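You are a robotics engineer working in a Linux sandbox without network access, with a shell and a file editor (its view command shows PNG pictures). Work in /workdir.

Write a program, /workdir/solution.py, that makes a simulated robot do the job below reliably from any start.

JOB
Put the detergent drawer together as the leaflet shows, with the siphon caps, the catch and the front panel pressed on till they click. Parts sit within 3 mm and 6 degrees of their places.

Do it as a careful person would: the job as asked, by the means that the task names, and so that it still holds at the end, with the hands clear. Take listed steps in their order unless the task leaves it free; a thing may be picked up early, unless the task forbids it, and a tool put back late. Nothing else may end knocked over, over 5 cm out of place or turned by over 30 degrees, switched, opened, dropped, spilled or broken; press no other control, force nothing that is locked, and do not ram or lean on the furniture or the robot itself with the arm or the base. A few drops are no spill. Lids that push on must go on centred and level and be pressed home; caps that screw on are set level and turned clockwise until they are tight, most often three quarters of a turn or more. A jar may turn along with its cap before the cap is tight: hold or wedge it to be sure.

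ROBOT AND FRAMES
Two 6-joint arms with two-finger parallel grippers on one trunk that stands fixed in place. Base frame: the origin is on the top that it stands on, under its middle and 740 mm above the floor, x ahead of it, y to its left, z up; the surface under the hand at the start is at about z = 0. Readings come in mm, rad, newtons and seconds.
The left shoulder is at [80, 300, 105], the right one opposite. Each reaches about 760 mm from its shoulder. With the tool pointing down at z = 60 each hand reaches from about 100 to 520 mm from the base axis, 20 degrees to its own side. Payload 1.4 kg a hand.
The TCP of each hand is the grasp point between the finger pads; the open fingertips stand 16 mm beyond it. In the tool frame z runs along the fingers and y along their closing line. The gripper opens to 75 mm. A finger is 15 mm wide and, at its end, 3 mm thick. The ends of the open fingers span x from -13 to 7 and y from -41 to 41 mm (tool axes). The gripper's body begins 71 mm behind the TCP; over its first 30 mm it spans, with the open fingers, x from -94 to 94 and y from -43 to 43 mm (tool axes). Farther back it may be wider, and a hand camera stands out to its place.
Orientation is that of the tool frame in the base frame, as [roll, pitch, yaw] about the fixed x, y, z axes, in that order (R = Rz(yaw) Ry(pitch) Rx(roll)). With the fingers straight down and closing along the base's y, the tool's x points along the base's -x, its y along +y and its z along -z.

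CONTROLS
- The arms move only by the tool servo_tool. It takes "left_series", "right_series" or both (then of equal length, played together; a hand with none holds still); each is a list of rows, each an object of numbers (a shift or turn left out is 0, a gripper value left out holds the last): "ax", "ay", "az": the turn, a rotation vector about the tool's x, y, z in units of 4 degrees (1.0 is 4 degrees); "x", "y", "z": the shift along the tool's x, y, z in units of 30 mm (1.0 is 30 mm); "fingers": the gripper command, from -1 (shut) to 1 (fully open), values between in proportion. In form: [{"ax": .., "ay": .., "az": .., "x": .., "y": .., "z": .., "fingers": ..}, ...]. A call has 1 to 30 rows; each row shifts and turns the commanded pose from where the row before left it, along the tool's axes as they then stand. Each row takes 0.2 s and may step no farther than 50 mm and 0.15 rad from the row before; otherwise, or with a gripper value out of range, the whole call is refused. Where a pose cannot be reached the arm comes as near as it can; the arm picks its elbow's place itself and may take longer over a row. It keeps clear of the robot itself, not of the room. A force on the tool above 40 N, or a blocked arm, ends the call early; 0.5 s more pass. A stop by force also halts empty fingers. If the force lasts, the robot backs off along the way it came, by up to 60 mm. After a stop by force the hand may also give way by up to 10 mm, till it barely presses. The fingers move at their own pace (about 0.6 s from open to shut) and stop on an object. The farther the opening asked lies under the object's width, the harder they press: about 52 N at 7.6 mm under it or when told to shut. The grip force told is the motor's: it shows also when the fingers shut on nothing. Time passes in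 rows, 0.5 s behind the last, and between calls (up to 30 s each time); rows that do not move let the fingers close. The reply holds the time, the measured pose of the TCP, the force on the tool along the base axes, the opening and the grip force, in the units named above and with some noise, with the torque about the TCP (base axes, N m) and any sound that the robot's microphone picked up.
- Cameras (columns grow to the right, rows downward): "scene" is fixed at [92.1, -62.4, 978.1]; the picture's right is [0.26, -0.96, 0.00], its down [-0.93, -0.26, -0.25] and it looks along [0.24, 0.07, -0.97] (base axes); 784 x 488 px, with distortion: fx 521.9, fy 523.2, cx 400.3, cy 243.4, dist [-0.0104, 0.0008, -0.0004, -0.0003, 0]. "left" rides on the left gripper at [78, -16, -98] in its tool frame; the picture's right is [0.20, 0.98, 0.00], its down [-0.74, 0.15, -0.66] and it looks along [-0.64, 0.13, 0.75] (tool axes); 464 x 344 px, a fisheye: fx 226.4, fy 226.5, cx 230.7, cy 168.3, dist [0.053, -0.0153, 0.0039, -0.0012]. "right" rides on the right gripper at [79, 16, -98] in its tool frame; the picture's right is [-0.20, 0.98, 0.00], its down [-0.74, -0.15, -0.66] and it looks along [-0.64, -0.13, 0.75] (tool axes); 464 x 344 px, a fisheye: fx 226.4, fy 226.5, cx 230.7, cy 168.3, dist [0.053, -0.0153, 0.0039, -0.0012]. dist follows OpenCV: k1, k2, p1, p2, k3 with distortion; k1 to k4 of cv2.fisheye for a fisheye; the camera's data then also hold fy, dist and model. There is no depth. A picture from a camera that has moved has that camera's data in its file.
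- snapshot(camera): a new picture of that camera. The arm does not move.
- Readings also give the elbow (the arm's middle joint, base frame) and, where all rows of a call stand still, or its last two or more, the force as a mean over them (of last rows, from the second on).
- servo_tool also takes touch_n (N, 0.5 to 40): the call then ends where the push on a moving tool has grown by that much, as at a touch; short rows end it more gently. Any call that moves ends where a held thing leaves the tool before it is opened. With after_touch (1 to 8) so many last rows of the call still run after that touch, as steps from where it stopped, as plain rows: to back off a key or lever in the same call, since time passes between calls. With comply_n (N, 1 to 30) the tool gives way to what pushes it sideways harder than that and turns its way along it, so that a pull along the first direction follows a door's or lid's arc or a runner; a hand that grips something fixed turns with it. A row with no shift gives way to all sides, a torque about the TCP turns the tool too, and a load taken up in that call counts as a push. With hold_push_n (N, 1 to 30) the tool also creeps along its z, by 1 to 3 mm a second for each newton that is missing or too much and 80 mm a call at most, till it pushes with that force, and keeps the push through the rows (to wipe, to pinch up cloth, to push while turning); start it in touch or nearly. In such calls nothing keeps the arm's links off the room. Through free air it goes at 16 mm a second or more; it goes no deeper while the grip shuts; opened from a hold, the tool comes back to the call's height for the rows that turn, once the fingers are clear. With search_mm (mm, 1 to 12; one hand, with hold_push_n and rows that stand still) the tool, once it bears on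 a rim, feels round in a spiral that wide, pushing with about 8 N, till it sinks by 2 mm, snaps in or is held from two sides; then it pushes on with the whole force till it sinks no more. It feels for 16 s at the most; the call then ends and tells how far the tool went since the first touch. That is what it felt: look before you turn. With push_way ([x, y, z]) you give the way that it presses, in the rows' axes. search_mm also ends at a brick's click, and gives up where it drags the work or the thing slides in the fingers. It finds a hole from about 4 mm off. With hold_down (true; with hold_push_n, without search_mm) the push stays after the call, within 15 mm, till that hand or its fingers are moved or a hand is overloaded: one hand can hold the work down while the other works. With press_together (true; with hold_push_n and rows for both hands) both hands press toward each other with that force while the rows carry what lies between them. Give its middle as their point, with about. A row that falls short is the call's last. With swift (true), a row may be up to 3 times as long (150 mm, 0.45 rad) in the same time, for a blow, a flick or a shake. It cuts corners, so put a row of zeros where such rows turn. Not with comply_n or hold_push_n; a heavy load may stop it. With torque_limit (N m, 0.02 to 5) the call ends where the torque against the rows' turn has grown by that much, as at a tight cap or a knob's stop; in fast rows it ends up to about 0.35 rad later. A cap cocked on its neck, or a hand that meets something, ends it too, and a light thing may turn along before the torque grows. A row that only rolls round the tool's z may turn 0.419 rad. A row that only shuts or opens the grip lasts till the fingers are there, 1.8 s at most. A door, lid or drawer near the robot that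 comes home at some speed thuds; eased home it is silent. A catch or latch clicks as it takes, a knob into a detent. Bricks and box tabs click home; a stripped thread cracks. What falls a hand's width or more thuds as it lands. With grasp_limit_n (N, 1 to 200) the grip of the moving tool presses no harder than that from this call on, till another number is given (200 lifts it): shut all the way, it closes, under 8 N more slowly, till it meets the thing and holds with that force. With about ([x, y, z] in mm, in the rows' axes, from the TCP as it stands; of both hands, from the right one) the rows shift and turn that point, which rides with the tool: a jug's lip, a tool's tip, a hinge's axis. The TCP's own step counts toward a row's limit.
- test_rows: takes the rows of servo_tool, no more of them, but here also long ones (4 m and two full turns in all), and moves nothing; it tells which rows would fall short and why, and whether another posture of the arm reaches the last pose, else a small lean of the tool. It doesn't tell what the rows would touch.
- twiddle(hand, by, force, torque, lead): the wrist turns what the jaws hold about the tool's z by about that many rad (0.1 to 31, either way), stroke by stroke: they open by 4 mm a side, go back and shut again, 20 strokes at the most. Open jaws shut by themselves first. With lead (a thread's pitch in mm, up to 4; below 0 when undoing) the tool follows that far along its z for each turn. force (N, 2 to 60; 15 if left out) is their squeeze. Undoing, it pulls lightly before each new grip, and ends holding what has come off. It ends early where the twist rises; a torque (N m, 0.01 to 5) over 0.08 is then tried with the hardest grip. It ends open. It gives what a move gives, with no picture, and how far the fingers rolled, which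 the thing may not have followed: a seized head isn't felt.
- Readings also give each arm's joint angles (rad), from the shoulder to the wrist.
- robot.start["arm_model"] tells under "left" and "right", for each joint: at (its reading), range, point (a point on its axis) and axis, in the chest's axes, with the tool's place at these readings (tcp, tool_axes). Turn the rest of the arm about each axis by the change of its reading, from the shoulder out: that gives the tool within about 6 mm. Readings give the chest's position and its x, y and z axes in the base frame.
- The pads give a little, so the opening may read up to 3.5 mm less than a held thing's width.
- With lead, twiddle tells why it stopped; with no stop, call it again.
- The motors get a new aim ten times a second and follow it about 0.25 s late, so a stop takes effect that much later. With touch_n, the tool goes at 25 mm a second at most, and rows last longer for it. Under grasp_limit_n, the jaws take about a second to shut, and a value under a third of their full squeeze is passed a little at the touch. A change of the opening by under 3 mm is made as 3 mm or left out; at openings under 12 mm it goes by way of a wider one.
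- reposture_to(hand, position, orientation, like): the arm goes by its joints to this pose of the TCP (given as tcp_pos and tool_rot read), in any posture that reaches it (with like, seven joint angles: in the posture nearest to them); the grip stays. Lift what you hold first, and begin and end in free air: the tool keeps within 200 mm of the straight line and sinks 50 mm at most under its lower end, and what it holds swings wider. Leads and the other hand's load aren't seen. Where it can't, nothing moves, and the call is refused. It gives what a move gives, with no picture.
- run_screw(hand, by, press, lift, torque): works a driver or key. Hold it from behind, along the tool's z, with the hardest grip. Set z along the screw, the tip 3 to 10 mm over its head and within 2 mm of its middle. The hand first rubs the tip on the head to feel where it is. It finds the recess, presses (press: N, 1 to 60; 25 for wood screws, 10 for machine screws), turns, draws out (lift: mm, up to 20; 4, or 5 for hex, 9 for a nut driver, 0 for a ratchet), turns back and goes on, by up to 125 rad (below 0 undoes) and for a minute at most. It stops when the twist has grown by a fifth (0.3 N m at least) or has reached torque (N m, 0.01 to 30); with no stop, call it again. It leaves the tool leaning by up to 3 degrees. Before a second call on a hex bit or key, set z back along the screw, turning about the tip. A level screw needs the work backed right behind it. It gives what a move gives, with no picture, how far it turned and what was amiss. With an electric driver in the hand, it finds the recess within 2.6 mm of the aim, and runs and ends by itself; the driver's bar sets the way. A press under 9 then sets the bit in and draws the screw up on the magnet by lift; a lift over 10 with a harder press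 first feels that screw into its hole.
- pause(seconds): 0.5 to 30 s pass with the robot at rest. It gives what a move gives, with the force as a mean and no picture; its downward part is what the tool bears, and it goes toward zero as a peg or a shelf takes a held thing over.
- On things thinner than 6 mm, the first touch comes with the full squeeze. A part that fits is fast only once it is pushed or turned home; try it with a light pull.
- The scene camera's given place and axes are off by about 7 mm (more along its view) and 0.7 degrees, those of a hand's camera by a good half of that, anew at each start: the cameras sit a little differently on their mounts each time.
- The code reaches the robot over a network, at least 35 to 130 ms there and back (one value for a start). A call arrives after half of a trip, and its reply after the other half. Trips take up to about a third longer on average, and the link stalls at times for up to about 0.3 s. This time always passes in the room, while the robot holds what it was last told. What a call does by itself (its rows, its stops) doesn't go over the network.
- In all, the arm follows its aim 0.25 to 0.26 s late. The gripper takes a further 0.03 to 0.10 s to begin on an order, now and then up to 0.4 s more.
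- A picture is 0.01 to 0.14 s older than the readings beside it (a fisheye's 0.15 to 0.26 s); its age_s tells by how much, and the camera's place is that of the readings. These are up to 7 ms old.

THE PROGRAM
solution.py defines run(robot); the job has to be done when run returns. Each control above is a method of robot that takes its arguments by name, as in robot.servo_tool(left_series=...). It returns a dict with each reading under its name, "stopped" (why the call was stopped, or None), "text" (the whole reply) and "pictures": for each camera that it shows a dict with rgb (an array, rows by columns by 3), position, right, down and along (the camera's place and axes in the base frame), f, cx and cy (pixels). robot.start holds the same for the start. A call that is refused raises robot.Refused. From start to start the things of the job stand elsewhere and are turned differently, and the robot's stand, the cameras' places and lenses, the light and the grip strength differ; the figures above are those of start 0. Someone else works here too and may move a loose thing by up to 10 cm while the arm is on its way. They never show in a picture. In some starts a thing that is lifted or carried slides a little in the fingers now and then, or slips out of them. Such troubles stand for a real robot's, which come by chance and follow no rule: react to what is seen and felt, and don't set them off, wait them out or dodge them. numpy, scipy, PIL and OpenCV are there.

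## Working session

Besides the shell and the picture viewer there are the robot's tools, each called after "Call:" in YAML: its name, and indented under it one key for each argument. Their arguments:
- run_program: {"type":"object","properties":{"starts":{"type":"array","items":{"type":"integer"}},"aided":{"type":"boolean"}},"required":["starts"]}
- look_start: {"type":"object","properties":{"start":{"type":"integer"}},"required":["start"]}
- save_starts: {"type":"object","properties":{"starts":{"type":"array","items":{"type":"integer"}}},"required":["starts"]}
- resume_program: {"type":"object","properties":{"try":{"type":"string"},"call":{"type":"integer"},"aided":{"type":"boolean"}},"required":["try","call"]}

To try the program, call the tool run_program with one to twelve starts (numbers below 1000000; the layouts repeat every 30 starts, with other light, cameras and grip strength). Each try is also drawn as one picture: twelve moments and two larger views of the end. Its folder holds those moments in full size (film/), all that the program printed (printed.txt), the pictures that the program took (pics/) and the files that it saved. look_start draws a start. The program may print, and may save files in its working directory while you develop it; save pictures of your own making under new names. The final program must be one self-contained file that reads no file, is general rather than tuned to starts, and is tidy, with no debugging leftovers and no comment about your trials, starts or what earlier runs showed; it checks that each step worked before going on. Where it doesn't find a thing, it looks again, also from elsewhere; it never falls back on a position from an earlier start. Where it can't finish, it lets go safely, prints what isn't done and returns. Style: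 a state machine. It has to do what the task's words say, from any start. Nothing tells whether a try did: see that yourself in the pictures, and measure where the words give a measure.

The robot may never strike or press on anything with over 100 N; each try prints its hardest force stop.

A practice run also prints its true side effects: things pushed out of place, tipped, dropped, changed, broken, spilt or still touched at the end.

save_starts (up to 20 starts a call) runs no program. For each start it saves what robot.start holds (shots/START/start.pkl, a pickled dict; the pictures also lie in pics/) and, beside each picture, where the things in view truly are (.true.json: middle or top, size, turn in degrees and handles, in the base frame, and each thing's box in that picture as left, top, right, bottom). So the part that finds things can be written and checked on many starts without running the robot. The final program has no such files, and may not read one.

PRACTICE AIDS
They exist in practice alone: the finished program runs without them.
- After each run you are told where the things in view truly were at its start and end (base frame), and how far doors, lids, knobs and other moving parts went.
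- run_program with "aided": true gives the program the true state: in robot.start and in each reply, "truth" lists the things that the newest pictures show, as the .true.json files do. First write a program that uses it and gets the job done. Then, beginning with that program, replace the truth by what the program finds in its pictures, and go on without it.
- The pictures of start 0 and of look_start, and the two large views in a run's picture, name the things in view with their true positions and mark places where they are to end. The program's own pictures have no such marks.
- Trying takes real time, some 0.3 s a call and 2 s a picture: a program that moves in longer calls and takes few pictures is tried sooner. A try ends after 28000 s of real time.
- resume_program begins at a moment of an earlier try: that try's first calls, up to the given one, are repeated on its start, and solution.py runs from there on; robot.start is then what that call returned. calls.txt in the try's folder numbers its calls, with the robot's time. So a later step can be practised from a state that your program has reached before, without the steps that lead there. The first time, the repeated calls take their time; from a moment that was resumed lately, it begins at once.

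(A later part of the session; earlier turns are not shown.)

```bash
cd /workdir; cat src/h_job.py
```

```text
# ---------------------------------------------------------------- the job

class Step:
    """A part, what it goes into, its place there, how high above that it first may bump, and over what way it may."""

    def __init__(self, part, host, home, entry, clicks=False, throat=0):
        self.part, self.host, self.home, self.clicks = part, host, pose(None, home), clicks
        self.entry, self.inside = entry, entry - throat


STEPS = [Step("panel", "drawer", (0, -120.8, 0), RIM, True),
         Step("catch", "drawer", (36.45, 92.2, 34), RIM - 34, True),
         Step("gate", "drawer", (-29.5, 65.3, FLOOR), RIM - FLOOR),
         Step("basket", "drawer", (-29.5, -76.5, FLOOR), RIM - FLOOR),
         Step("bleach cup", "drawer", (36.5, 26.7, FLOOR), RIM - FLOOR),
         Step("softener cup", "drawer", (36.5, -61.5, FLOOR), RIM - FLOOR),
         Step("first cap", "bleach cup", (0, 0, 4.5), 41.5, True, 13.5),
         Step("second cap", "softener cup", (0, 0, 4.5), 41.5, True, 13.5)]

OVER_OWN_SIDE = np.array([-0.70, -0.25, 1.95, 1.2, 0.7, 1.8])
OVER_MIDDLE = np.array([0.63, 0, 1.4, 1.3, 1.32, 1.45])
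ASIDE = PARKED - 0.6 * np.eye(6)[0]
HOVER = 4.0
PRESS_IN_GRIP, PRESS_WITH_TIPS, PRESS_LIGHTLY = 26, 35, 12  # N
MOST_PLANS, MOST_TAPS, MOST_PUSHES, MOST_HALTS = 14, 12, 2, 30

# The way of the panel's lower hook: outward, backward and upward from its place, the panel's tilt and its swing. It comes
# down beside the drawer's plate, nudges that from the front, slips in behind it, and takes the drawer along till both fit.
HOOKING = [(12, -4, RIM + HOVER, 8, 0), (12, -4, 33, 8, 0), (12, 2, 33, 8, 0), (1.5, 5, 33, 8, 0), (-7, 9, 33, 8, 2),
           (-9.5, 11, 35, 0, 2.8), (-9.5, 11, 22, 0, 2.8)]


class Job:
    """The state machine: each state is a method that returns the next one."""

    def __init__(self, robot):
        self.world, self.rng = World(robot), np.random.default_rng(0)
        self.steps, self.undone = list(STEPS), []
        self.step = self.part = self.host = self.arm = self.helper = self.halted = self.interrupted = None
        self.plans = self.taps = self.pushes = self.halts = 0

    def run(self):
        state = self.survey
        while state and self.halts < MOST_HALTS + 10:
            try:
                state = state()
            except Halted as halt:
                print("halted:", halt)
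                self.halted, self.interrupted, self.halts = halt.arm, state, self.halts + 1
                state = self.recover if self.halts < MOST_HALTS else self.abandon
        for name in self.undone + [step.part for step in self.steps]:
            print("not done:", name)

    # -- moves that the states share

    def travel(self, arm, goal, width=None):
        """Takes an arm to a posture, over all that is in the way; false if there is no way."""
        if not arm.aim_known:
            arm.reset_aim()
        path = route(Room(self.world), arm, goal, OPEN if self.world.load(arm) is None else round(arm.width), self.rng)
        if path is not None:
            arm.follow(path, width)
        return path is not None

    def park(self, arm):
        """Takes an arm out of the way; true if it has moved."""
        return np.abs(arm.q - ASIDE).max() > 0.1 and self.travel(arm, ASIDE, 0)

    def go_over(self, tool, width):
        """Takes the working hand high above a tool pose; false if there is no way."""
        arm, held = self.arm, self.part.held()
        self.park(arm.other)
        return self.travel(arm, ladder(Room(self.world), arm, tool, width)[-1], None if held else width)

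    def descend(self, tool, width):
        """Comes down briskly from high above a tool pose."""
        above = ladder(Room(self.world), self.arm, tool, width)
        self.arm.follow(above[::-2] + above[:1], None if self.part.held() else width, 1)

    def rise(self, arm):
        arm.follow(ladder(Room(self.world), arm, arm.tool.world(), round(arm.width))[1:])

    def shun(self, tool, weight=3):
        """Makes later plans keep away from the posture for a tool pose."""
        self.arm.shunned.append((self.arm.joints_for(tool), weight))

    def view(self, arms, points, distances=(200, 300), judge=lambda rays: rays[:, 2]):
        """Brings the camera of one of these arms to see the points; returns that arm, or None."""
        room = Room(self.world)
        views = [(cost, q, arm) for arm in arms for cost, q in viewpoints(room, arm, points, distances, self.rng, judge)]
        viewer = next((arm for _, q, arm in sorted(views, key=lambda view: view[0]) if self.travel(arm, q, 0)), None)
        if viewer is None and len(arms) > 1 and any([self.park(arm) for arm in arms]):
            return self.view(arms, points, distances, judge)
        return viewer

    def around(self, point):
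        return [t for t in self.world.things.values() if t is self.part or np.linalg.norm((t.middle() - point)[:2]) < 150 + t.kind.shape.radius]

    def come_down(self, goal, height, watched, tolerance, helper=None):
        """Brings the tool to this height over its goal, looking and correcting; false if the goal moves or is missed."""
        arm, first = self.arm, goal()
        run_up = arm.run_up(shifted(first, height * EZ))
        for extra in (2.5 * (arm.gain > 0.7), 0, 0, 0):
            arm.approach(arm.joints_for(shifted(goal(), (height + extra) * EZ)), run_up)
            for camera in (arm, helper) if helper else (arm,):
                self.world.look(camera, watched)
            if not self.part.known or np.linalg.norm(goal()[:3, 3] - first[:3, 3]) > 12 or self.part.held() and not self.holds():
                return False
            if self.beside(goal()) < tolerance:
                return True
        return self.beside(goal()) < 3

    def beside(self, goal):
        """How far the fingertips, or the foot of what they hold, are from being straight over their goal."""
        corners = self.part.kind.shape.hull.corners
        points = apply(self.part.pose, corners[corners[:, 2] < 1]) if self.part.held() else tip_points(20)[::8]
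        return np.linalg.norm((apply(self.arm.tool.world(), points) - apply(goal, points))[:, :2], axis=1).max()

    def glide(self, start, end, pace):
        """Moves the tool along the line between two poses, by so many mm a row."""
        move = offset(inv(start) @ end)
        shares = np.linspace(0, 1, int(np.linalg.norm(move * [1, 1, 1, 120, 120, 120]) / pace) + 2)[1:]
        self.arm.glide(self.arm.joints_for(np.array([start @ nudge(move * share) for share in shares])))

    def sink(self, goal, height, pace):
        """Lowers the tool to this height over its goal; returns the height that it gets to."""
        self.glide(shifted(goal, self.height_over(goal) * EZ), shifted(goal, height * EZ), pace)
        return self.height_over(goal)

    def height_over(self, goal):
        return apply(self.arm.tool.world(), PAD)[2] - apply(goal, PAD)[2]

    def bear_down(self, point, most):
        """Pushes straight down with this point of the tool, harder and harder up to so many newtons, until it clicks."""
        arm = self.arm
        rest, tool = arm.aim, arm.tool.world()
        per_newton = arm.bending(point, -tool[2, :3]) + 0.1 * (arm.joints_for(shifted(tool, -EZ)) - arm.q)
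        force = 0
        while force < most and not arm.clicked:
            force, before = min(max(force + 4.5, 8), most), force
            arm.play([rest + f * per_newton for f in ((before + force) / 2, force)])
        arm.play([rest + f * per_newton for f in np.linspace(force, 0, 4)[1:]])

    def opening(self, tool):
        """The widest useful opening that fits at a tool pose, or None."""
        room, q, place = Room(self.world, self.part), self.arm.joints_for(tool), self.part.world()
        gaps = {width: room.near_gap(self.arm, q, width) for width in np.minimum(self.width + np.array([20, 14, 10, 7]), OPEN)
                if width < self.width + 8 or not catches(self.part.kind, inv(place) @ tool, width, place[2, :3], 1.5)}
        return next((width for width, gap in gaps.items() if gap > min(max(gaps.values()) - 0.1, 0) and gap > -2), None)

    def holds(self):
        return self.arm.width > max(self.width - 5.5, 0.8)

    def place(self):
        """Where the part is to be left."""
        return self.host.world() @ self.seat if self.final else self.leave.place

    def tool_at_part(self):
        return self.part.world() @ self.grasp

    def tool_at_place(self):
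        return self.place() @ inv(self.part.pose)

    def tool_hooking(self, outward, backward, upward, tilt, swing):
        """The tool's pose for a point on the way of the panel's lower hook."""
        hook = pose(None, (72 * self.side, 0, 0))
        moved = pose(about(EZ, -swing * self.side) @ about(EY, tilt * self.side), (outward * self.side, backward, upward))
        return self.place() @ hook @ moved @ inv(hook) @ inv(self.part.pose)

    def room_at(self, tool):
        """Above zero if the arm can have this tool pose with what it holds."""
        arm, q = self.arm, self.arm.joints_for(tool)
        return min(100 * leeway(q), Room(self.world).near_gap(arm, q, round(arm.width)) + 3, own_gap(arm.hand, q) + 3)

    def can_leave(self):
        """Whether the arm can leave the part at its place. On the table, the planned tool pose serves if need be."""
        if not self.final and self.room_at(self.tool_at_place()) <= 0:
            place = self.leave.place @ self.leave.grasp @ self.part.pose
            self.leave.place = shifted(place, max(-apply(place, self.part.kind.surface)[:, 2].min(), 0) * EZ)
            self.leave.grasp = inv(self.part.pose)
        return self.room_at(self.tool_at_place()) > 0

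    def misfit(self):
        """How far the part is beside and above its seat, and by how many degrees it is turned."""
        error = offset(inv(self.host.world() @ self.seat) @ self.part.world())
        return np.linalg.norm(error[:2]), error[2], np.linalg.norm(error[3:5] if self.part.kind is CAP else error[3:]) / DEG

    def drop_into_seat(self):
        """Takes the part to be in its seat, anywhere between its last height and the bottom."""
        half = max(self.misfit()[1], 0) / 2 * (not self.arm.clicked)
        self.part.put(self.host, shifted(self.seat, half * EZ), spread([1.5, 1.5, 1.5 + half], 2))
        self.part.look = 0

    # -- the states

    def survey(self):
        """Looks over the table from both hands and from above."""
        world = self.world
        for arm in world.arms:
            arm.follow([raised(arm.q, arm.q[1] + 0.25), OVER_OWN_SIDE], 0)
        for camera in (None, *world.arms):
            world.look(camera)
        for arm in world.arms:
            arm.follow([OVER_MIDDLE])
            world.look(arm)
            arm.follow([ASIDE])
        world.look()
        return self.search

    def search(self):
        """Looks from elsewhere for what is missing."""
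        world = self.world
        wanted = [self.part] if self.part else list(world.things.values())
        spots = np.array(grid((420, 160), (-150, 150, -450, 450), [20])) + self.rng.normal(size=(8, 3)) * [30, 30, 0]
        if self.part:
            spots = np.vstack([self.part.middle() * [1, 1, 0] + 20 * EZ] * 2 + [spots])
            spots = spots[np.argsort(np.linalg.norm(spots - spots[0], axis=1))][:6]
            for arm in world.arms:
                self.park(arm)
            world.look()
        for spot in spots:
            if all(thing.known for thing in wanted):
                break
            world.look(self.view(world.arms, spot[None], (280, 380)))
        return self.plan if self.part else self.next_step

    def next_step(self):
        if not self.steps:
            return self.finish
        self.step, self.plans = self.steps[0], 0
        self.part, self.host = self.world.things[self.step.part], self.world.things[self.step.host]
        for arm in self.world.arms:
            arm.shunned = []
        return self.plan if self.host.known and (self.host.fitted or self.host is self.world.drawer) else self.give_up

    def give_up(self):
        self.undone.append(self.steps.pop(0).part)
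        return self.next_step

    def plan(self):
        """Chooses the arm and the grip, and whether the part has to be set down for a new grip."""
        part, home = self.part, self.step.home
        if part.known and not part.oriented:
            return self.find_ribs
        self.plans += 1 if part.known else 3
        if self.plans > MOST_PLANS:
            return self.give_up
        if not part.known:
            return self.search
        plan = plan_move(self.world, part, self.host.world() @ home, self.host.kind.shape.high[2] - home[2, 3] + 12, self.rng)
        if plan is None:
            return self.inspect
        self.take, self.leave, self.final = plan
        self.arm, self.grasp, self.width = self.take.arm, self.take.grasp, self.take.width
        self.seat, self.helper = inv(self.host.world()) @ self.leave.place, None
        self.taps = self.pushes = 0
        part.turn_over(inv(part.world()) @ self.take.place)
        return self.reach

    def inspect(self):
        """Has a closer look at the part and at what stands round it."""
        self.world.look(self.view(self.world.arms, apply(self.part.world(), self.part.kind.surface)))
        return self.plan

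    def find_ribs(self):
        """Finds out which end of the catch has the ribs."""
        world, part = self.world, self.part
        middle = pose(None, part.kind.shape.middle)
        ways = [middle @ pose(about(EX, angle)) @ inv(middle) for angle in (0, 90, 180, 270)]
        scores, rays_used = np.zeros(4), np.zeros((1, 3))
        for _ in range(4):
            T = part.world()
            lying, along = abs(T[2, 0]) > 0.9, T[:3, 1] if abs(T[2, 1]) < 0.7 else T[:3, 2]
            arm = self.view(world.arms, apply(T, part.kind.surface), (150, 240), lambda rays: (rays @ rays_used.T > 0.985).sum(1)
                            + (5 * rays[:, 2] if lying else 4 * np.abs(rays[:, 2] + 0.65) - 2 * np.abs(rays @ along)))
            world.look(arm, [part])
            if not part.known:
                return self.plan
            if apart(part.kind, T, part.world()) > 12:
                scores[:] = 0
            if arm and world.seen(part):
                rays_used = np.vstack([rays_used, unit(part.middle() - arm.camera.world()[:3, 3])])
                scores = np.maximum(scores, [ribbing(world.view, part.within(arm.camera)[0] @ way) for way in ways])
            if scores.max() > max(0.8, 2 * np.sort(scores)[-2]):
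                break
        else:
            scores += [0.8 * ((part.world() @ way)[2, 2] < -0.9) for way in ways]
        T, perched = part.world() @ ways[scores.argmax()], part.middle()[2] > 20
        if scores.argmax():
            part.lay(T if perched else levelled(part.kind, T, nearest_rest(part.kind, T, part.kind.rests)), 1.5, 2, perched)
        part.oriented = True
        return self.plan

    def reach(self):
        """Goes over the part and makes sure that it is still there."""
        world, part = self.world, self.part
        before = part.world()
        if not self.go_over(before @ self.grasp, OPEN):
            self.shun(before @ self.grasp)
            return self.plan
        world.look(self.arm, self.around(part.middle()))
        if not world.seen(part):
            self.shun(before @ self.grasp, 0.7)
            return self.inspect
        return self.straddle if part.oriented and apart(part.kind, before, part.world()) < 12 else self.plan

    def straddle(self):
        """Comes down with a finger on either side of the part."""
        world, arm, part, goal = self.world, self.arm, self.part, self.tool_at_part
        width = self.opening(goal())
        if width is None:
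            self.shun(goal())
            return self.plan
        self.descend(shifted(goal(), (self.take.stroke + 6) * EZ), width)
        for tolerance in (2.5, 2.5, 4):
            if not (self.come_down(goal, self.take.stroke - 2, [part], 1.6) and part.oriented):
                return self.back_off
            self.sink(goal(), 0.3, 5)
            world.look(arm, [part])
            if 1.2 < self.height_over(goal()) < 6:
                arm.creep(arm.joints_for(shifted(arm.tool.world(), -self.height_over(goal()) * EZ)))
            if abs(self.height_over(goal())) < tolerance and self.beside(goal()) < tolerance:
                return self.grip
            part.unsettle(1, 2)
            self.sink(goal(), self.take.stroke, 8)
        self.shun(goal())
        return self.back_off

    def grip(self):
        """Shuts the fingers on the part and lifts it."""
        arm, width = self.arm, self.arm.width
        arm.fingers(max(self.width - 8, 0))
        if self.holds() and arm.width < self.width + 3:
            self.world.pinch(self.part, arm, self.grasp)
            self.rise(arm)
            return self.carry
        arm.fingers(width)
        self.shun(self.tool_at_part())
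        self.part.unsettle(3, 5)
        return self.back_off

    def back_off(self):
        """Draws the empty hand up and looks at the part anew."""
        self.rise(self.arm)
        self.world.look(self.arm, [self.part])
        return self.plan

    def carry(self):
        """Takes the part over its place, and sees whether it can still be left there."""
        world, arm, part = self.world, self.arm, self.part
        world.look(arm, [part])
        if self.holds() and self.can_leave() and self.go_over(self.tool_at_place(), round(arm.width)):
            before = self.tool_at_place()
            part.unsettle(0.5, 1)
            world.look(arm, self.around(self.place()[:3, 3]))
            if self.final and not world.seen(world.drawer) and not world.seen(self.host):
                world.look(None, [])
            free = self.final or Room(world).gap(apply(self.place(), part.kind.surface), 7) > -1
            if self.holds() and free and self.can_leave():
                if np.linalg.norm(self.tool_at_place()[:3, 3] - before[:3, 3]) > 15:
                    return self.carry
                return self.watch if self.final else self.set_down
        return self.put_away if self.holds() else self.lose

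    def put_away(self):
        """Gives up the place that was planned for the part in the hand, and finds it one on the table."""
        self.shun(self.tool_at_place())
        self.plans, self.final = self.plans + 1, False
        stations = (plan_set_down(self.world, self.arm, self.part, grasp, self.width, self.rng) for grasp in (inv(self.part.pose), self.grasp))
        station = next(filter(None, stations), None)
        if station is None or self.plans > 2 * MOST_PLANS:
            return self.lower_here
        self.leave = station
        return self.carry

    def lower_here(self):
        """Lowers the part onto whatever is below it."""
        arm = self.arm
        gap = Room(self.world).gap(apply(arm.tool.world(), np.vstack([self.world.load(arm), tip_points(OPEN)])), 2)
        self.sink(shifted(arm.tool.world(), -gap * EZ), 0, 5)
        return self.release

    def set_down(self):
        """Stands or lays the part on the table."""
        self.descend(shifted(self.tool_at_place(), 20 * EZ), round(self.arm.width))
        self.come_down(self.tool_at_place, 9, [self.part], 3)
        if not self.holds():
            return self.lose
        self.sink(self.tool_at_place(), -2, 2.5)
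        return self.release

    def watch(self):
        """Comes down near the seat, and has the other hand's camera watch from the side."""
        world, arm, part = self.world, self.arm, self.part
        self.descend(shifted(self.tool_at_place(), (self.step.entry + 16) * EZ), round(arm.width))
        own = unit((part.middle() - arm.camera.world()[:3, 3]) * [1, 1, 0])
        points = apply(shifted(part.world(), -12 * EZ), part.kind.surface)
        self.helper = self.view([arm.other], points, (200, 330), lambda rays: 2 * (rays @ own) ** 2 + 2 * (rays[:, 2] + 0.6) ** 2)
        if self.helper:
            world.look(self.helper, [part, self.host])
        return self.hook if part.kind is PANEL else self.enter

    def enter(self):
        """Lines the part up and tries its seat lightly; each time a little farther off the aim."""
        aside = about(EZ, 137.5 * self.taps)[:, 0] * 0.55 * np.sqrt(max(self.taps - 1, 0))

        def goal():
            return shifted(self.tool_at_place(), aside)

        if not self.come_down(goal, self.step.entry + HOVER, [self.part, self.host], 0.9, self.helper):
            return self.start_over
        if self.sink(goal(), self.step.inside - 8, 2.5) < self.step.inside - 2.2:
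            return self.lower
        self.taps += 1
        self.world.drawer.unsettle(0.5, 0.3)
        self.part.unsettle(0.3, 0.7)
        return self.enter if self.taps < MOST_TAPS else self.start_over

    def hook(self):
        """Hooks the panel over one end of the drawer's plate, levels it over the other end, and draws the drawer back."""
        world, arm, drawer, rooms = self.world, self.arm, self.world.drawer, {}
        self.taps += 3
        for self.side in (1, -1):
            low = self.tool_hooking(*HOOKING[1])
            corner = apply(low @ self.part.pose, grid([85 * self.side], (-20, 10), [0]))
            rooms[self.side] = min(self.room_at(low), Room(world, drawer).gap(corner, 7), 10) + self.rng.random()
        self.side = max(rooms, key=rooms.get)
        self.glide(arm.tool.world(), shifted(self.tool_hooking(*HOOKING[0]), 10 * EZ), 8)
        if not self.come_down(lambda: self.tool_hooking(*HOOKING[0]), 0, [self.part], 1.5, self.helper):
            return self.start_over
        way = [self.tool_hooking(*point) for point in HOOKING]
        for start, end in zip(way, way[1:]):
            self.glide(start, end, 2.5)
            if self.height_over(way[1]) > 9:
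                return self.start_over
        hooked = self.height_over(way[-1]) < 6
        if hooked:
            self.glide(way[-1], self.tool_hooking(0, 0, 18, 0, 0), 3)
        else:
            drawer.pose = drawer.pose @ nudge([-7 * self.side, 9, 0, 0, 0, 0])
        drawer.unsettle(4, 2)
        world.look(arm, [self.part])
        return self.lower if hooked else self.start_over

    def start_over(self):
        """Lifts the part clear of its seat for another try."""
        if not self.holds():
            return self.lose
        self.taps += 1
        self.world.drawer.unsettle(2, 1)
        self.part.unsettle(1, 2)
        self.rise(self.arm)
        return self.carry if self.taps < MOST_TAPS else self.put_away

    def lower(self):
        """Slides the part down its seat."""
        tool = self.arm.tool.world()
        height = self.sink(shifted(tool, -self.height_over(self.tool_at_place()) * EZ), -3, 3)
        if not self.holds() or height > min(12, self.step.entry / 3):
            self.taps += 2
            return self.start_over
        return self.press if self.step.clicks else self.release

    def press(self):
        """Presses the part home, no harder than the grip holds."""
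        self.bear_down(PAD, PRESS_IN_GRIP)
        return self.release

    def release(self):
        """Lets go and draws the hand up."""
        world, arm, part = self.world, self.arm, self.part
        arm.relax()
        if self.final:
            world.drawer.unsettle(1.5, 0.7)
            world.look(arm, [part])
            self.drop_into_seat()
        else:
            part.lay(levelled(part.kind, part.world(), nearest_rest(part.kind, part.world(), part.kind.rests)), 3, 4)
        tool, place = arm.tool.world(), part.world()
        arm.fingers(self.opening(tool) or self.width + 8)
        if not self.final and catches(part.kind, inv(place) @ tool, arm.width, place[2, :3], 2):
            self.glide(tool, tool @ pose(None, -12 * EZ), 4)
        self.rise(arm)
        world.drawer.unsettle(0.5, 0.3)
        world.look(arm, [part])
        return self.check if self.final else self.plan

    def check(self):
        """Sees whether the part sits where it belongs; what has clicked does."""
        world, part, camera = self.world, self.part, self.helper
        if self.arm.clicked and self.step.clicks:
            return self.accept
        rays_used = np.zeros((1, 3))
        for _ in range(3):
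            camera = camera or self.view(world.arms, apply(part.world(), part.kind.surface), (170, 280),
                                         lambda rays: (rays @ rays_used.T > 0.85).sum(1) + 3 * np.abs(rays[:, 2] + 0.6))
            world.look(camera, [part])
            rays_used, camera = np.vstack([rays_used, unit(part.middle() - world.camera.world()[:3, 3])]), None
            beside, above, turned = self.misfit()
            lined_up = part.look > 0 and beside < 3.5 and turned < 5.5
            if lined_up and abs(above) < 2.5 and world.belief.cov[part.rows, part.rows][2, 2] < 1.2:
                break
        if not part.look:
            return self.lose
        if lined_up and (2.5 < above < 14 or self.step.clicks and above < 14) and self.pushes < MOST_PUSHES:
            return self.push
        if not lined_up or above > 2.5:
            return self.plan
        if self.step.clicks:
            print("no click was heard from the", part.name)
        return self.accept

    def push(self):
        """Pushes on the part's top with shut fingers."""
        world, part = self.world, self.part
        self.pushes += 1
        plan = plan_push(world, part)
        if plan is None:
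            return self.check
        self.arm, self.grasp, tip = plan
        self.arm.clicked, self.helper, goal = False, None, self.tool_at_part
        if self.go_over(goal(), 0):
            self.descend(shifted(goal(), 16 * EZ), 0)
            if self.come_down(goal, 7, [part], 1.5):
                self.sink(goal(), -2, 2.5)
                self.bear_down(tip, PRESS_WITH_TIPS if self.step.clicks else PRESS_LIGHTLY)
                self.arm.relax()
                self.drop_into_seat()
            self.rise(self.arm)
            world.drawer.unsettle(0.5, 0.3)
        return self.check

    def accept(self):
        """The step is done."""
        self.part.put(self.host, self.seat, spread([0.7, 0.7, 0.3], [0.4, 0.4, 1]))
        self.part.fitted = True
        self.steps.pop(0)
        return self.next_step

    def lose(self):
        """The part has left the fingers, or isn't where it was left."""
        part = self.part
        over_seat = part.held() and self.final and self.misfit()[0] < 5 and self.misfit()[1] < self.step.entry
        if over_seat:
            self.drop_into_seat()
        else:
            part.move_to(None)
            part.known = False
        self.rise(self.arm)
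        return self.check if over_seat else self.search

    def recover(self):
        """After a halt: gets clear, with the part unless it is in place, and avoids that posture from now on."""
        arm, part = self.halted, self.part
        arm.shunned.append((arm.q, 3))
        if part and part.parent is arm.tool:
            placing = self.interrupted in (self.lower, self.press, self.release, self.set_down, self.lower_here)
            if self.holds() and placing and (arm.clicked or self.height_over(self.tool_at_place()) < 6):
                return self.release
            self.taps += 2
            return self.start_over
        if arm.squeeze > 10 and arm.width > 1.5:
            arm.fingers(arm.width + 8)
        self.rise(arm)
        if not part or not self.steps:
            return self.search if self.steps else self.finish
        if part.held():
            return self.start_over
        return self.check if part.parent is self.host and self.interrupted not in (self.reach, self.straddle, self.grip) else self.inspect

    def abandon(self):
        """After too many halts: leaves the remaining steps, and has the part in the hand put away."""
        self.undone += [step.part for step in self.steps[1:]]
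        del self.steps[1:]
        self.plans, self.taps, self.pushes = max(self.plans, MOST_PLANS), MOST_TAPS, MOST_PUSHES
        return self.recover

    def finish(self):
        for arm in self.world.arms:
            self.park(arm)


def run(robot):
    Job(robot).run()
```

```bash
cd /workdir; cat src/e_motion.py src/g_plan.py
```

```text
# ---------------------------------------------------------------- moving an arm

SAG = np.array([-1.5, -2.5, 10, -2.5, -1.5, -1.5]) / 1000  # rad by which the joints rest off their aim
PLAY = np.array([7.5, 25.5, 19.5, 12.5, 12.5, 12.5]) / 1000  # rad that friction keeps them short of it
RUN_UP = np.array([14, 16, 16, 14, 10, 12]) / 1000  # rad that take up the gears' slack
STIFFNESS = np.array([80, 80, 80, 10, 10, 10]) * 1000.0  # N mm per rad


class Halted(Exception):
    """An arm's move ended early, or has no way."""

    def __init__(self, arm, reason):
        super().__init__("%s arm: %s" % (arm.hand, reason))
        self.arm = arm


def row_between(a, b):
    step = offset(inv(a) @ b) / np.r_[[30] * 3, [4 * DEG] * 3]
    return dict(zip(("x", "y", "z", "ax", "ay", "az"), step.tolist()))


def grip_row(width):
    return {"fingers": float(np.clip(width / 37.6 - 1, -1, 1))}


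class Drive:
    """Moves an arm along joint paths, leading each joint by the play that its friction gives it."""

    def __init__(self, robot, hand):
        self.robot, self.hand, self.other = robot, hand, None
        self.clicked = False
        self.read(robot.start)
        self.aim, self.aim_known = self.q.copy(), True
        self.lead, self.way, self.gain = -SAG, np.zeros(6), 1

    def read(self, reply):
        R = Rotation.from_euler("xyz", reply[self.hand + "_tool_rot"]).as_matrix()
        self.q = inverse(self.hand, pose(R, reply[self.hand + "_tcp_pos"]))
        self.posture = reply[self.hand + "_joint angles"]
        self.width, self.squeeze = reply[self.hand + "_gripper_width"], reply[self.hand + "_finger_force"]

    def take(self, reply):
        """Takes in the reply to a move of this arm. A stop sets the aims of both arms to where they are."""
        self.clicked |= bool(re.search("^heard:.*(snap|click)", reply["text"], re.MULTILINE))
        for arm in (self, self.other):
            arm.read(reply)
            if reply["stopped"]:
                arm.aim, arm.aim_known, arm.way = arm.q, True, np.zeros(6)

    def send(self, rows):
        for i in range(0, len(rows), 30):
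            reply = self.robot.servo_tool(**{self.hand + "_series": rows[i:i + 30]})
            self.take(reply)
            if reply["stopped"]:
                raise Halted(self, reply["stopped"])
            if re.search("out of reach|would meet", reply["text"]):
                self.aim, self.aim_known, self.way = self.q - SAG, False, np.zeros(6)
                raise Halted(self, "it fell short")

    def play(self, aims, width=None, still=1):
        """Takes the aim through these joint angles, each in a row of its own or in several."""
        rows = []
        for aim in np.clip(aims, LOWEST + 0.01, HIGHEST - 0.01):
            count, excess = 0, 2
            while excess > 1:
                count = max(count + 1, int(count * excess))
                poses = forward(self.hand, np.linspace(self.aim, aim, count + 1))
                steps = np.array([offset(inv(a) @ b) for a, b in zip(poses, poses[1:])])
                excess = max(np.linalg.norm(steps[:, :3], axis=1).max() / 45, np.linalg.norm(steps[:, 3:], axis=1).max() / 0.145)
            rows += [row_between(a, b) for a, b in zip(poses, poses[1:])]
            self.aim = aim
        if width is not None:
            rows[0].update(grip_row(width))
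        self.send(rows + [{}] * still)

    def reset_aim(self):
        """In free air, makes the aim a known one again."""
        T = forward(self.hand, self.q - SAG)
        try:
            reply = self.robot.reposture_to(hand=self.hand, position=T[:3, 3].tolist(), like=self.posture,
                                            orientation=Rotation.from_matrix(T[:3, :3]).as_euler("xyz").tolist())
        except self.robot.Refused:
            return
        self.aim, self.aim_known, self.lead = inverse(self.hand, T), True, -SAG
        self.take(reply)

    def follow(self, path, width=None, still=3):
        """Goes briskly through joint angles, taking up most of the play where a joint turns back."""
        aims, before = [], self.q
        for q in path:
            if np.abs(q - before).max() < 1e-9 and aims:
                continue
            way = np.where(np.abs(q - before) > 0.001, np.sign(q - before), self.way)
            if not aims and np.abs(q - before).max() < 0.05:
                aims.append(before + self.lead + way * PLAY * 0.8)
            self.lead = (self.lead + SAG) * np.exp(-np.linalg.norm(q - before) / 0.6) - SAG
            aims.append(q + self.lead + way * PLAY * 0.8)
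            self.way, before = way, q
        self.gain = 0.8
        self.play(aims, width, still)

    def approach(self, q, run_up):
        """Eases up to these angles over a run-up for each joint, and learns by how much the aim has to lead."""
        way = np.sign(run_up)
        self.play([q - run_up + self.lead - way * PLAY] * 2
                  + [q - share * run_up + self.lead + way * PLAY for share in (1, 0.6, 0.3, 0.1, 0)])
        excess = self.lead + SAG + self.gain * (q - self.q)
        self.lead = np.clip(excess, -0.04, 0.04) - SAG
        self.aim_known &= np.abs(excess).max() < 0.04
        self.way, self.gain = way, max(self.gain / (1 + self.gain), 0.35)

    def glide(self, path):
        """Goes on slowly through joint angles, each joint one way, turning back only those that have far to go."""
        way = np.where(np.abs(path[-1] - self.q) > 0.005, np.sign(path[-1] - self.q), self.way)
        turning = [self.q + self.lead + way * PLAY * 0.8] * bool((way != self.way).any())
        self.way = way
        self.play(turning + list(path + self.lead + way * PLAY))

    def creep(self, q):
        """Goes a little farther toward these angles, with the joints that need not turn back."""
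        self.play([self.aim + np.where((q - self.q) * self.way > 0, q - self.q, 0)])

    def relax(self):
        """Stops pushing on anything."""
        self.way = np.zeros(6)
        self.play([(self.aim + self.q - SAG) / 2, self.q - SAG])

    def bending(self, point, force):
        """How far the aim has to lie ahead for this force, in the tool's axes, at this point of the tool."""
        return jacobian(self.hand, self.q).T @ np.r_[force, np.cross(point, force)] / STIFFNESS

    def fingers(self, width):
        self.send([grip_row(width), {}])


# ---------------------------------------------------------------- planning

TALLEST = 72.0
FIXTURES = Shape([drum(0, 58, 40, 58), drum(0, 32, 900, 32)]
                 + [s for y in (-300, 300) for s in (box(10, 110, y - 50, y + 50, 0, 140), box(20, 100, y - 105, y + 105, 0, 12))], 500)
AROUND_LEAFLET = Shape([Solid([(x, y, z) for x in (-222, 222) for y, z in ((-8, 0), (136, 272), (150, 272), (200, 0))])], 500)
ANY_LEAFLET = Shape([Solid([(x, y, z) for y in (-560, 520) for x, z in ((440, 0), (580, 270), (820, 270), (820, 0))])], 500)


class Room:
    """Height map of all that stands on the table, and the place that the other arm takes."""

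    CORNER, SIZE = np.array([-260, -920]), np.array([1200, 1840])

    def __init__(self, world, without=None):
        self.world, self.maps = world, {}
        self.heights = np.zeros(self.SIZE, np.uint16)
        shapes = [(FIXTURES, np.eye(4))] + [(ANY_LEAFLET, np.eye(4))] * (not world.things["leaflet"].known)
        shapes += [(AROUND_LEAFLET if t.kind is LEAFLET else t.kind.shape, t.world()) for t in world.known(without) if not t.held()]
        for shape, T in shapes:
            for solid in shape.solids:
                self.add(solid, T)

    def add(self, solid, T):
        corners = apply(T, solid.corners)[:, :2] - self.CORNER
        low, high = (np.clip(c, 0, self.SIZE).astype(int) for c in (corners.min(0) - 1, corners.max(0) + 2))
        x, y = (np.arange(low[k], high[k], dtype=np.float32) + self.CORNER[k] + 0.5 for k in range(2))
        top, bottom = np.full((len(x), len(y)), 999, np.float32), np.full((len(x), len(y)), -99, np.float32)
        for a, b, c, d in (solid.planes @ inv(T)).astype(np.float32):
            level = (0.3 - d - a * x[:, None] - b * y) / (c if abs(c) > 1e-4 else 1e-4)
            top, bottom = (np.minimum(top, level), bottom) if c > -1e-4 else (top, np.maximum(bottom, level))
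        patch = self.heights[low[0]:high[0], low[1]:high[1]]
        patch[:] = np.maximum(patch, np.where(top > bottom, top, 0).clip(0, 999))

    def gap(self, points, radius, floor=0):
        """For each set of points, its least height above all that is within the radius."""
        cell = 1 if radius < 8 else 4
        if radius not in self.maps:
            heights = self.heights if cell == 1 else cv2.dilate(self.heights, np.ones((4, 4), np.uint8), anchor=(0, 0))[::4, ::4]
            size = 2 * (radius // cell) + 1
            self.maps[radius] = cv2.dilate(heights, cv2.getStructuringElement(cv2.MORPH_ELLIPSE, (size, size)))
        index = np.clip((points[..., :2] - self.CORNER) // cell, 0, self.SIZE // cell - 1).astype(int)
        return (points[..., 2] - np.maximum(self.maps[radius][index[..., 0], index[..., 1]], floor)).min(-1)

    def near_gap(self, arm, q, width, load=None):
        """Above zero where postures leave the few mm that slow and watched moves need."""
        T = arm.tool_at(q)
        gaps = [self.gap(apply_each(T, tip_points(width)), 2) - 1.8, self.gap(apply_each(T, body_points(arm.hand, width)), 8) - 6,
                self.gap(arm_balls(arm.hand, q + arm.error())[..., 3:, :], 48) - BALL - 4]
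        return np.min(gaps + ([] if load is None else [self.gap(apply_each(T, load), 2) - 1]), axis=0)

    def far_gap(self, arm, q, width, load=None):
        """Above zero where postures leave room for brisk moves, even if loose things have been shifted."""
        points = np.vstack([tip_points(width)[::4], body_points(arm.hand, width)] + ([] if load is None else [load]))
        return np.minimum(self.gap(apply_each(arm.tool_at(q), points), 20, TALLEST) - 14,
                          self.gap(arm_balls(arm.hand, q + arm.error())[..., 3:, :], 60, TALLEST) - BALL - 14)

    def robot_gaps(self, arm, q, margin):
        """Above zero where postures keep the hand off its own arm, the wrist in front, and the arm off the other one."""
        hand, balls = self.cloud(arm, q)
        gaps = [np.linalg.norm(hand[:, ::3, None] - balls[:, None, :9], axis=-1).min((1, 2)) - BALL - 12, own_gap(arm.hand, q) + 2,
                ((chain(arm.hand, q)[1][3] - foot(arm.hand)) * rolls(2, -SIDE[arm.hand] * q[:, 0])[..., 0]).sum(1) - 50]
        for points, radius in zip(self.cloud(arm.other, arm.other.q[None]), (5, BALL)):
            tree = cKDTree(points[0])
            gaps.append(np.minimum(tree.query(hand[:, ::3])[0].min(1), tree.query(balls)[0].min(1) - BALL) - radius - margin)
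        return np.transpose(gaps)

    def cloud(self, arm, q):
        points = [tip_points(OPEN)[::12], body_points(arm.hand, OPEN)] + [p for p in [self.world.load(arm)] if p is not None]
        return apply_each(arm.tool_at(q), np.vstack(points)), arm_balls(arm.hand, q + arm.error())


@functools.lru_cache(None)
def grasps(kind):
    """The ways to grip a kind of thing: tool poses in its frame, widths, and what speaks against each."""
    pad = np.array([(x, 0, z) for x, z in grid(np.arange(-19.5, 6, 1.5), np.arange(-7.25, 16, 1.5)) if x > -19 + 0.85 * z])
    found = []
    for axis, width, points, handicap in kind.pinches:
        closing = np.eye(3)[axis]
        hand = np.vstack([tip_points(round(width + 2)), body_points("left", round(width + 2)), body_points("right", 0)[-30:]])
        for point, side, angle in grid(points, (1, -1) if len(kind.turns) == 1 else (1,), range(0, 360, 15)):
            along = about(closing, angle) @ -EZ
            R = np.array([np.cross(side * closing, along), side * closing, along]).T
            G = pose(R, point - R @ PAD)
            touched = [pad[kind.shape.distance(apply(G, pad + s * (width / 2 - 1.2) * EY)) < 0] for s in (-1, 1)]
            area = min(len(t) for t in touched) * 1.5 ** 2
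            gap = min(kind.shape.distance(apply(G, hand)).min(), gripper(round(width + 2)).distance(apply(inv(G), kind.shape.point)).min())
            if area > 25 and gap > 0.3:
                aside = np.linalg.norm((apply(G, np.vstack(touched).mean(0)) - kind.shape.middle)[:2] * (1 - closing[:2]))
                found.append((G, round(width), handicap + 80 / min(area, 250) + 0.05 * min(aside, 40)))
    return tuple(np.array(column) for column in zip(*found))


def catches(kind, grasp, opening, up, margin):
    """Whether the open hand would catch on a thing on its way straight up from a grasp, or down to it."""
    return gripper(int(opening)).hides(-1e4 * up @ grasp[:3, :3], apply(inv(grasp), kind.shape.point[::2]), margin).any()


class Station:
    """A place where an arm takes or leaves a thing, coming straight down by the stroke."""

    def __init__(self, arm, grasp, width, cost, place, stroke):
        self.arm, self.grasp, self.width, self.place, self.stroke, self.cost = arm, grasp, width, place, stroke, cost


def station_costs(room, arm, tools, widths, strokes):
    """What speaks against each tool pose as the lower end of a stroke; endless if it can't be done."""
    cost = np.full(len(tools), np.inf)
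    i = np.flatnonzero(tools[:, 2, 2] < -0.15)
    low = arm.joints_for(tools[i])
    high = arm.joints_for(tools[i] + np.multiply.outer(strokes[i], pose(None, EZ) - np.eye(4)))
    slack = np.minimum(leeway(low), leeway(high))
    reached = (slack > 0.04) & (np.abs(high - low).max(1) < 1)
    i, low, high, slack = i[reached], low[reached], high[reached], slack[reached]
    for width in np.unique(widths[i]):
        k = np.flatnonzero(widths[i] == width)
        k = k[room.near_gap(arm, low[k], width + 8) > 0]
        own = np.minimum(own_gap(arm.hand, low[k]), own_gap(arm.hand, high[k]))
        k, own = k[own > 0], own[own > 0]
        T = tools[i[k]]
        tips = [room.gap(apply_each(T, tip_points(w)), r) for w, r in ((width + 8, 2), (min(width + 14, OPEN), 4))]
        body = room.gap(apply_each(T, body_points(arm.hand, width + 8)), 16)
        view = T[:, 2, :3] @ arm.camera.pose[:3, 2]
        cost[i[k]] = (2 * (1 + T[:, 2, 2]) + (1 + view) + 25 * np.maximum(0.25 - slack[k], 0) ** 2 * 2 + 2 * np.maximum(0.9 - low[k, 2], 0)
                      + 0.3 * np.clip(4.5 - tips[0], 0, 3) + 0.1 * np.clip(3 - tips[1], 0, 5) + 0.08 * np.clip(16 - body, 0, 10)
                      + 0.06 * np.maximum(20 - own, 0) + 3 * np.maximum(low[k, 2] - 2.4, 0)
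                      + sum(weight * np.exp(-((low[k] - q) ** 2).sum(1) / 0.3 ** 2) for q, weight in arm.shunned))
    return cost


def over_turns(room, arm, kind, places, poses, widths, stroke=None):
    """For places and grasps: the least cost among the thing's turns, the pose that has it, and the strokes."""
    turned = np.asarray(places)[:, None] @ np.array(kind.turns)
    tools = turned[:, None] @ poses[None, :, None]
    top = apply_each(turned[:, 0], kind.shape.hull.corners)[..., 2].max(-1)[:, None, None]
    lowest = apply_each(tools, FINGER_END[:2])[..., 2].min(-1)
    lowest = np.minimum(lowest - top, room.gap(apply_each(tools, tip_points(30)[::16]), 12))
    strokes = np.maximum(9 - lowest, 20) if stroke is None else np.full(tools.shape[:3], stroke)
    costs = station_costs(room, arm, tools.reshape(-1, 4, 4), np.broadcast_to(widths[:, None], strokes.shape).ravel(), strokes.ravel())
    costs, ups = costs.reshape(strokes.shape), turned[..., 2, :3].round(2)
    for up in np.unique(ups.reshape(-1, 3), axis=0):
        facing = (ups == up).all(-1)
        for k in np.flatnonzero((np.isfinite(costs) & facing[:, None]).any((0, 2))):
            if catches(kind, poses[k], widths[k] + 8, up, 1.5):
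                costs[:, k][facing] += np.inf if catches(kind, poses[k], widths[k] + 8, up, 0.2) else 0.5
    best = costs.argmin(2)
    return costs.min(2), turned[np.arange(len(turned))[:, None], best], np.take_along_axis(strokes, best[..., None], 2)[..., 0]


def off_the_table(kind, rest):
    """Zero for the grasps that can be had when a thing rests on the table like this, else endless."""
    poses, widths, _ = grasps(kind)
    turned = rest @ np.array(kind.turns)
    tools = turned[None] @ poses[:, None]
    lowest = np.minimum(apply_each(tools, tip_points(8))[..., 2].min(-1) - 2, apply_each(tools, body_points("left", 8))[..., 2].min(-1) - 6)
    above = (lowest > 0) & (tools[..., 2, 2] < -0.3)
    free = [any(not catches(kind, G, width + 8, T[2, :3], 0.2) for T in turned[i]) for G, width, i in zip(poses, widths, above)]
    return np.where(free, 0, np.inf)


def best_of_each_way(costs, poses):
    """The cheapest grasp of each direction."""
    order = np.argsort(costs)[:np.isfinite(costs).sum()]
    return order[np.unique(poses[order, :3, :3].round(2).reshape(-1, 9) + 0.0, axis=0, return_index=True)[1]]


def free_places(room, thing, rest, home, rng):
    """Some poses in which a thing can be set down well apart from all others, with the detours to them."""
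    kind = thing.kind
    period = 360 // len(kind.turns) if rest[2, 2] > 0.9 else 360
    turned = np.array([pose(about(EZ, yaw)) @ rest for yaw in range(0, period, 15)])
    places = np.vstack([pose(None, (x, y, 0)) @ turned for x, y in grid(range(180, 461, 40), range(-520, 521, 40))])
    places = places[room.gap(apply_each(places, kind.surface), 32) > -0.5]
    detours = sum(np.linalg.norm(places[:, :2, 3] - end[:2], axis=1) for end in (thing.middle(), home[:3, 3]))
    near = np.argsort(detours + 800 * rng.random(len(places)))[:40 if period == 15 else 200]
    return places[near], detours[near]


def plan_move(world, thing, home, stroke, rng):
    """A station to take a thing at, one to leave it at, and whether that is its home or a place for a new grip."""
    kind, room = thing.kind, Room(world, thing)
    poses, widths, flaws = grasps(kind)
    takes = [over_turns(room, arm, kind, [thing.world()], poses, widths, stroke if thing.parent else None) for arm in world.arms]
    fits = [over_turns(room, arm, kind, [home], poses, widths, stroke) for arm in world.arms]
    take, fit = (np.array([result[0][0] for result in results]) for results in (takes, fits))
    fit += 3 * (poses[:, 2, 2] > -np.cos(35 * DEG))
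    onward, stop = 1.5 * (fit + flaws), np.full(take.shape, -1)
    if (take + onward).min() > 7 and not (kind is GATE and thing.parent):
        up = thing.world()[2, 2]
        rests = kind.rests if up < -0.9 else kind.rests[:1] + [nearest_rest(kind, thing.world(), kind.rests)] * bool(up < 0.9)
        places, detours = (np.concatenate(c) for c in zip(*[free_places(room, thing, rest, home, rng) for rest in rests]))
        bare = [off_the_table(kind, rest) for rest in rests]
        roles = [*take] + [role + b for role in (*take, *fit, *bare) for b in bare]
        chosen = np.unique(np.concatenate([best_of_each_way(role + flaws, poses) for role in roles]))
        leaves = [over_turns(room, arm, kind, places, poses[chosen], widths[chosen]) for arm in world.arms]
        between = np.array([result[0] for result in leaves])
        for _ in range(3):
            from_place = (between + onward[:, None, chosen]).min((0, 2)) + 2 + detours / 1000
            via = between + flaws[chosen] + from_place[:, None]
            stop[:, chosen] = np.where(via.min(1) < onward[:, chosen], via.argmin(1), stop[:, chosen])
            onward[:, chosen] = np.minimum(via.min(1), onward[:, chosen])
    a, k = np.unravel_index((take + onward).argmin(), take.shape)
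    if not np.isfinite(take[a, k] + onward[a, k]):
        return None
    last = stop[a, k] < 0
    ends = [(takes[a], (0, k)), (fits[a], (0, k)) if last else (leaves[a], (stop[a, k], np.searchsorted(chosen, k)))]
    return [Station(world.arms[a], poses[k], widths[k], *(column[i] for column in result)) for result, i in ends] + [last]


def plan_set_down(world, arm, thing, grasp, width, rng):
    """A station at which an arm can stand or lay on the table what it holds with this grasp, or None."""
    kind, room = thing.kind, Room(world)
    rests = [kind.rests[0], nearest_rest(kind, thing.world(), kind.rests)]
    places, detours = (np.concatenate(c) for c in zip(*[free_places(room, thing, rest, thing.world(), rng) for rest in rests]))
    costs, turned, strokes = (column[:, 0] for column in over_turns(room, arm, kind, places, grasp[None], np.array([width])))
    i = (costs + detours / 500).argmin()
    return Station(arm, grasp, width, costs[i], turned[i], strokes[i]) if np.isfinite(costs[i]) else None


def plan_push(world, thing):
    """The arm that can best push on a thing's top with shut fingers, its tool's pose on the thing, and its point of touch."""
    top, room = np.r_[thing.kind.shape.middle[:2], thing.kind.shape.high[2]], Room(world, thing)
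    turns = np.array([about(EZ, yaw) @ about(EY, 180 + tilt) for yaw, tilt in grid(range(0, 360, 15), range(-40, 41, 10))])
    tips = FINGER_END[:2].mean(0) - np.outer(np.sign(turns[:, 2, 0].round(2)), 5 * EX)
    poses = np.array([pose(R, top - R @ tip) for R, tip in zip(turns, tips)])
    costs = np.array([station_costs(room, arm, thing.world() @ poses, np.zeros(len(poses), int), np.full(len(poses), 20))
                      for arm in world.arms]) + 6 * (1 + turns[:, 2, 2])
    a, k = np.unravel_index(costs.argmin(), costs.shape)
    return (world.arms[a], poses[k], tips[k]) if np.isfinite(costs[a, k]) else None


def raised(q, angle):
    return q - angle * np.eye(6)[1]


def ladder(room, arm, T, width):
    """Postures that lead up from a tool pose, straight as far as the arm can, until there is room for brisk moves."""
    steps, straight = [arm.joints_for(T)], True
    for height in (4, *range(12, 150, 12)):
        q = arm.joints_for(shifted(T, height * EZ))
        straight = straight and leeway(q) > 0.04
        steps.append(q if straight else raised(steps[-1], 0.03))
        if room.far_gap(arm, steps[-1], width, room.world.load(arm)) > 0:
            break
    return steps


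def route(room, arm, goal, width, rng):
    """Joint angles that lead from the arm's posture to the goal, or None."""
    load, start = room.world.load(arm), arm.q
    ends = arm.tool_at(np.array([start, goal]))[:, :3, 3]
    allowed = min(room.near_gap(arm, np.array([start, goal]), width, load).min() - 1, 0)
    cramped = np.minimum(room.robot_gaps(arm, start[None], 40) - 4, 0)

    def free(a, b):
        q = np.linspace(a, b, int(np.abs(b - a) @ [25, 25, 20, 14, 10, 7]) + 3)[1:]
        close = np.linalg.norm(arm.tool_at(q)[:, None, :2, 3] - ends[:, :2], axis=2).min(1) < 35
        gaps = np.where(close, room.near_gap(arm, q, width, load) - allowed, room.far_gap(arm, q, width, load))
        return (gaps > 0).all() and (room.robot_gaps(arm, q, 40 * (not close.all())) > cramped).all()

    lifts = [[raised(end, a) for a in (0, 0.1, 0.2, 0.35, 0.55) if leeway(raised(end, a)) > 0.02] for end in (start, goal)]
    ups, downs = ([q for q in lifted if free(end, q)] or [end] for lifted, end in zip(lifts, (start, goal)))
    for a, b in sorted(grid(ups, downs), key=lambda pair: -pair[0][1] - pair[1][1]):
        if free(a, b):
            return [a, b, goal]
    a, b = ups[-1], downs[-1]
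    for i in range(60):
        share = rng.uniform(0.2, 1, 6) * [0, 1, 1, 1, 1, 0.5]
        first, second = (np.clip(q + share * (PARKED - q) + rng.normal(size=6) * i / 200, LOWEST + 0.1, HIGHEST - 0.1) for q in (a, b))
        if free(a, first) and free(first, second) and free(second, b):
            return [a, first, second, b, goal]
    return None


def viewpoints(room, arm, points, distances, rng, judge):
    """Postures from which an arm's camera sees these points, the best first; judge rates the ways of looking."""
    count, target = 5000, points.mean(0)
    rays = unit(rng.normal(size=(count, 3)))
    rays[:, 2] = -np.abs(rays[:, 2])
    distance = rng.uniform(*distances, count)
    across = unit(np.cross(rays, rng.normal(size=(count, 3))))
    aside = Rotation.from_euler("xy", np.c_[rng.uniform(-26, -16, count), rng.uniform(-22, 22, count)], degrees=True)
    cameras = np.tile(np.eye(4), (count, 1, 1))
    cameras[:, :3, :3] = np.stack([across, np.cross(rays, across), rays], -1) @ aside.as_matrix()
    cameras[:, :3, 3] = target - rays * distance[:, None]
    q = arm.joints_for(cameras @ inv(arm.camera.pose))
    costs = judge(rays) + distance / 200 + 0.1 * np.abs(q - arm.q).max(1)
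    i = np.flatnonzero(leeway(q) > 0.15)
    i = i[room.far_gap(arm, q[i], OPEN) > 0]
    i = i[np.argsort(costs[i])]
    i = i[(room.robot_gaps(arm, q[i], 60) > 0).all(1)][:30]
    screens = arm.other.screens(3) + [(t.kind.shape, t.world(), -0.3) for t in room.world.known()]
    for k in i:
        hidden = np.any([shape.hides(apply(inv(T), cameras[k, :3, 3]), apply(inv(T), points), margin)
                         for shape, T, margin in screens], axis=0)
        costs[k] += 5 * hidden.mean()
    return [(costs[k], q[k]) for k in i[np.argsort(costs[i])][:4]]
```

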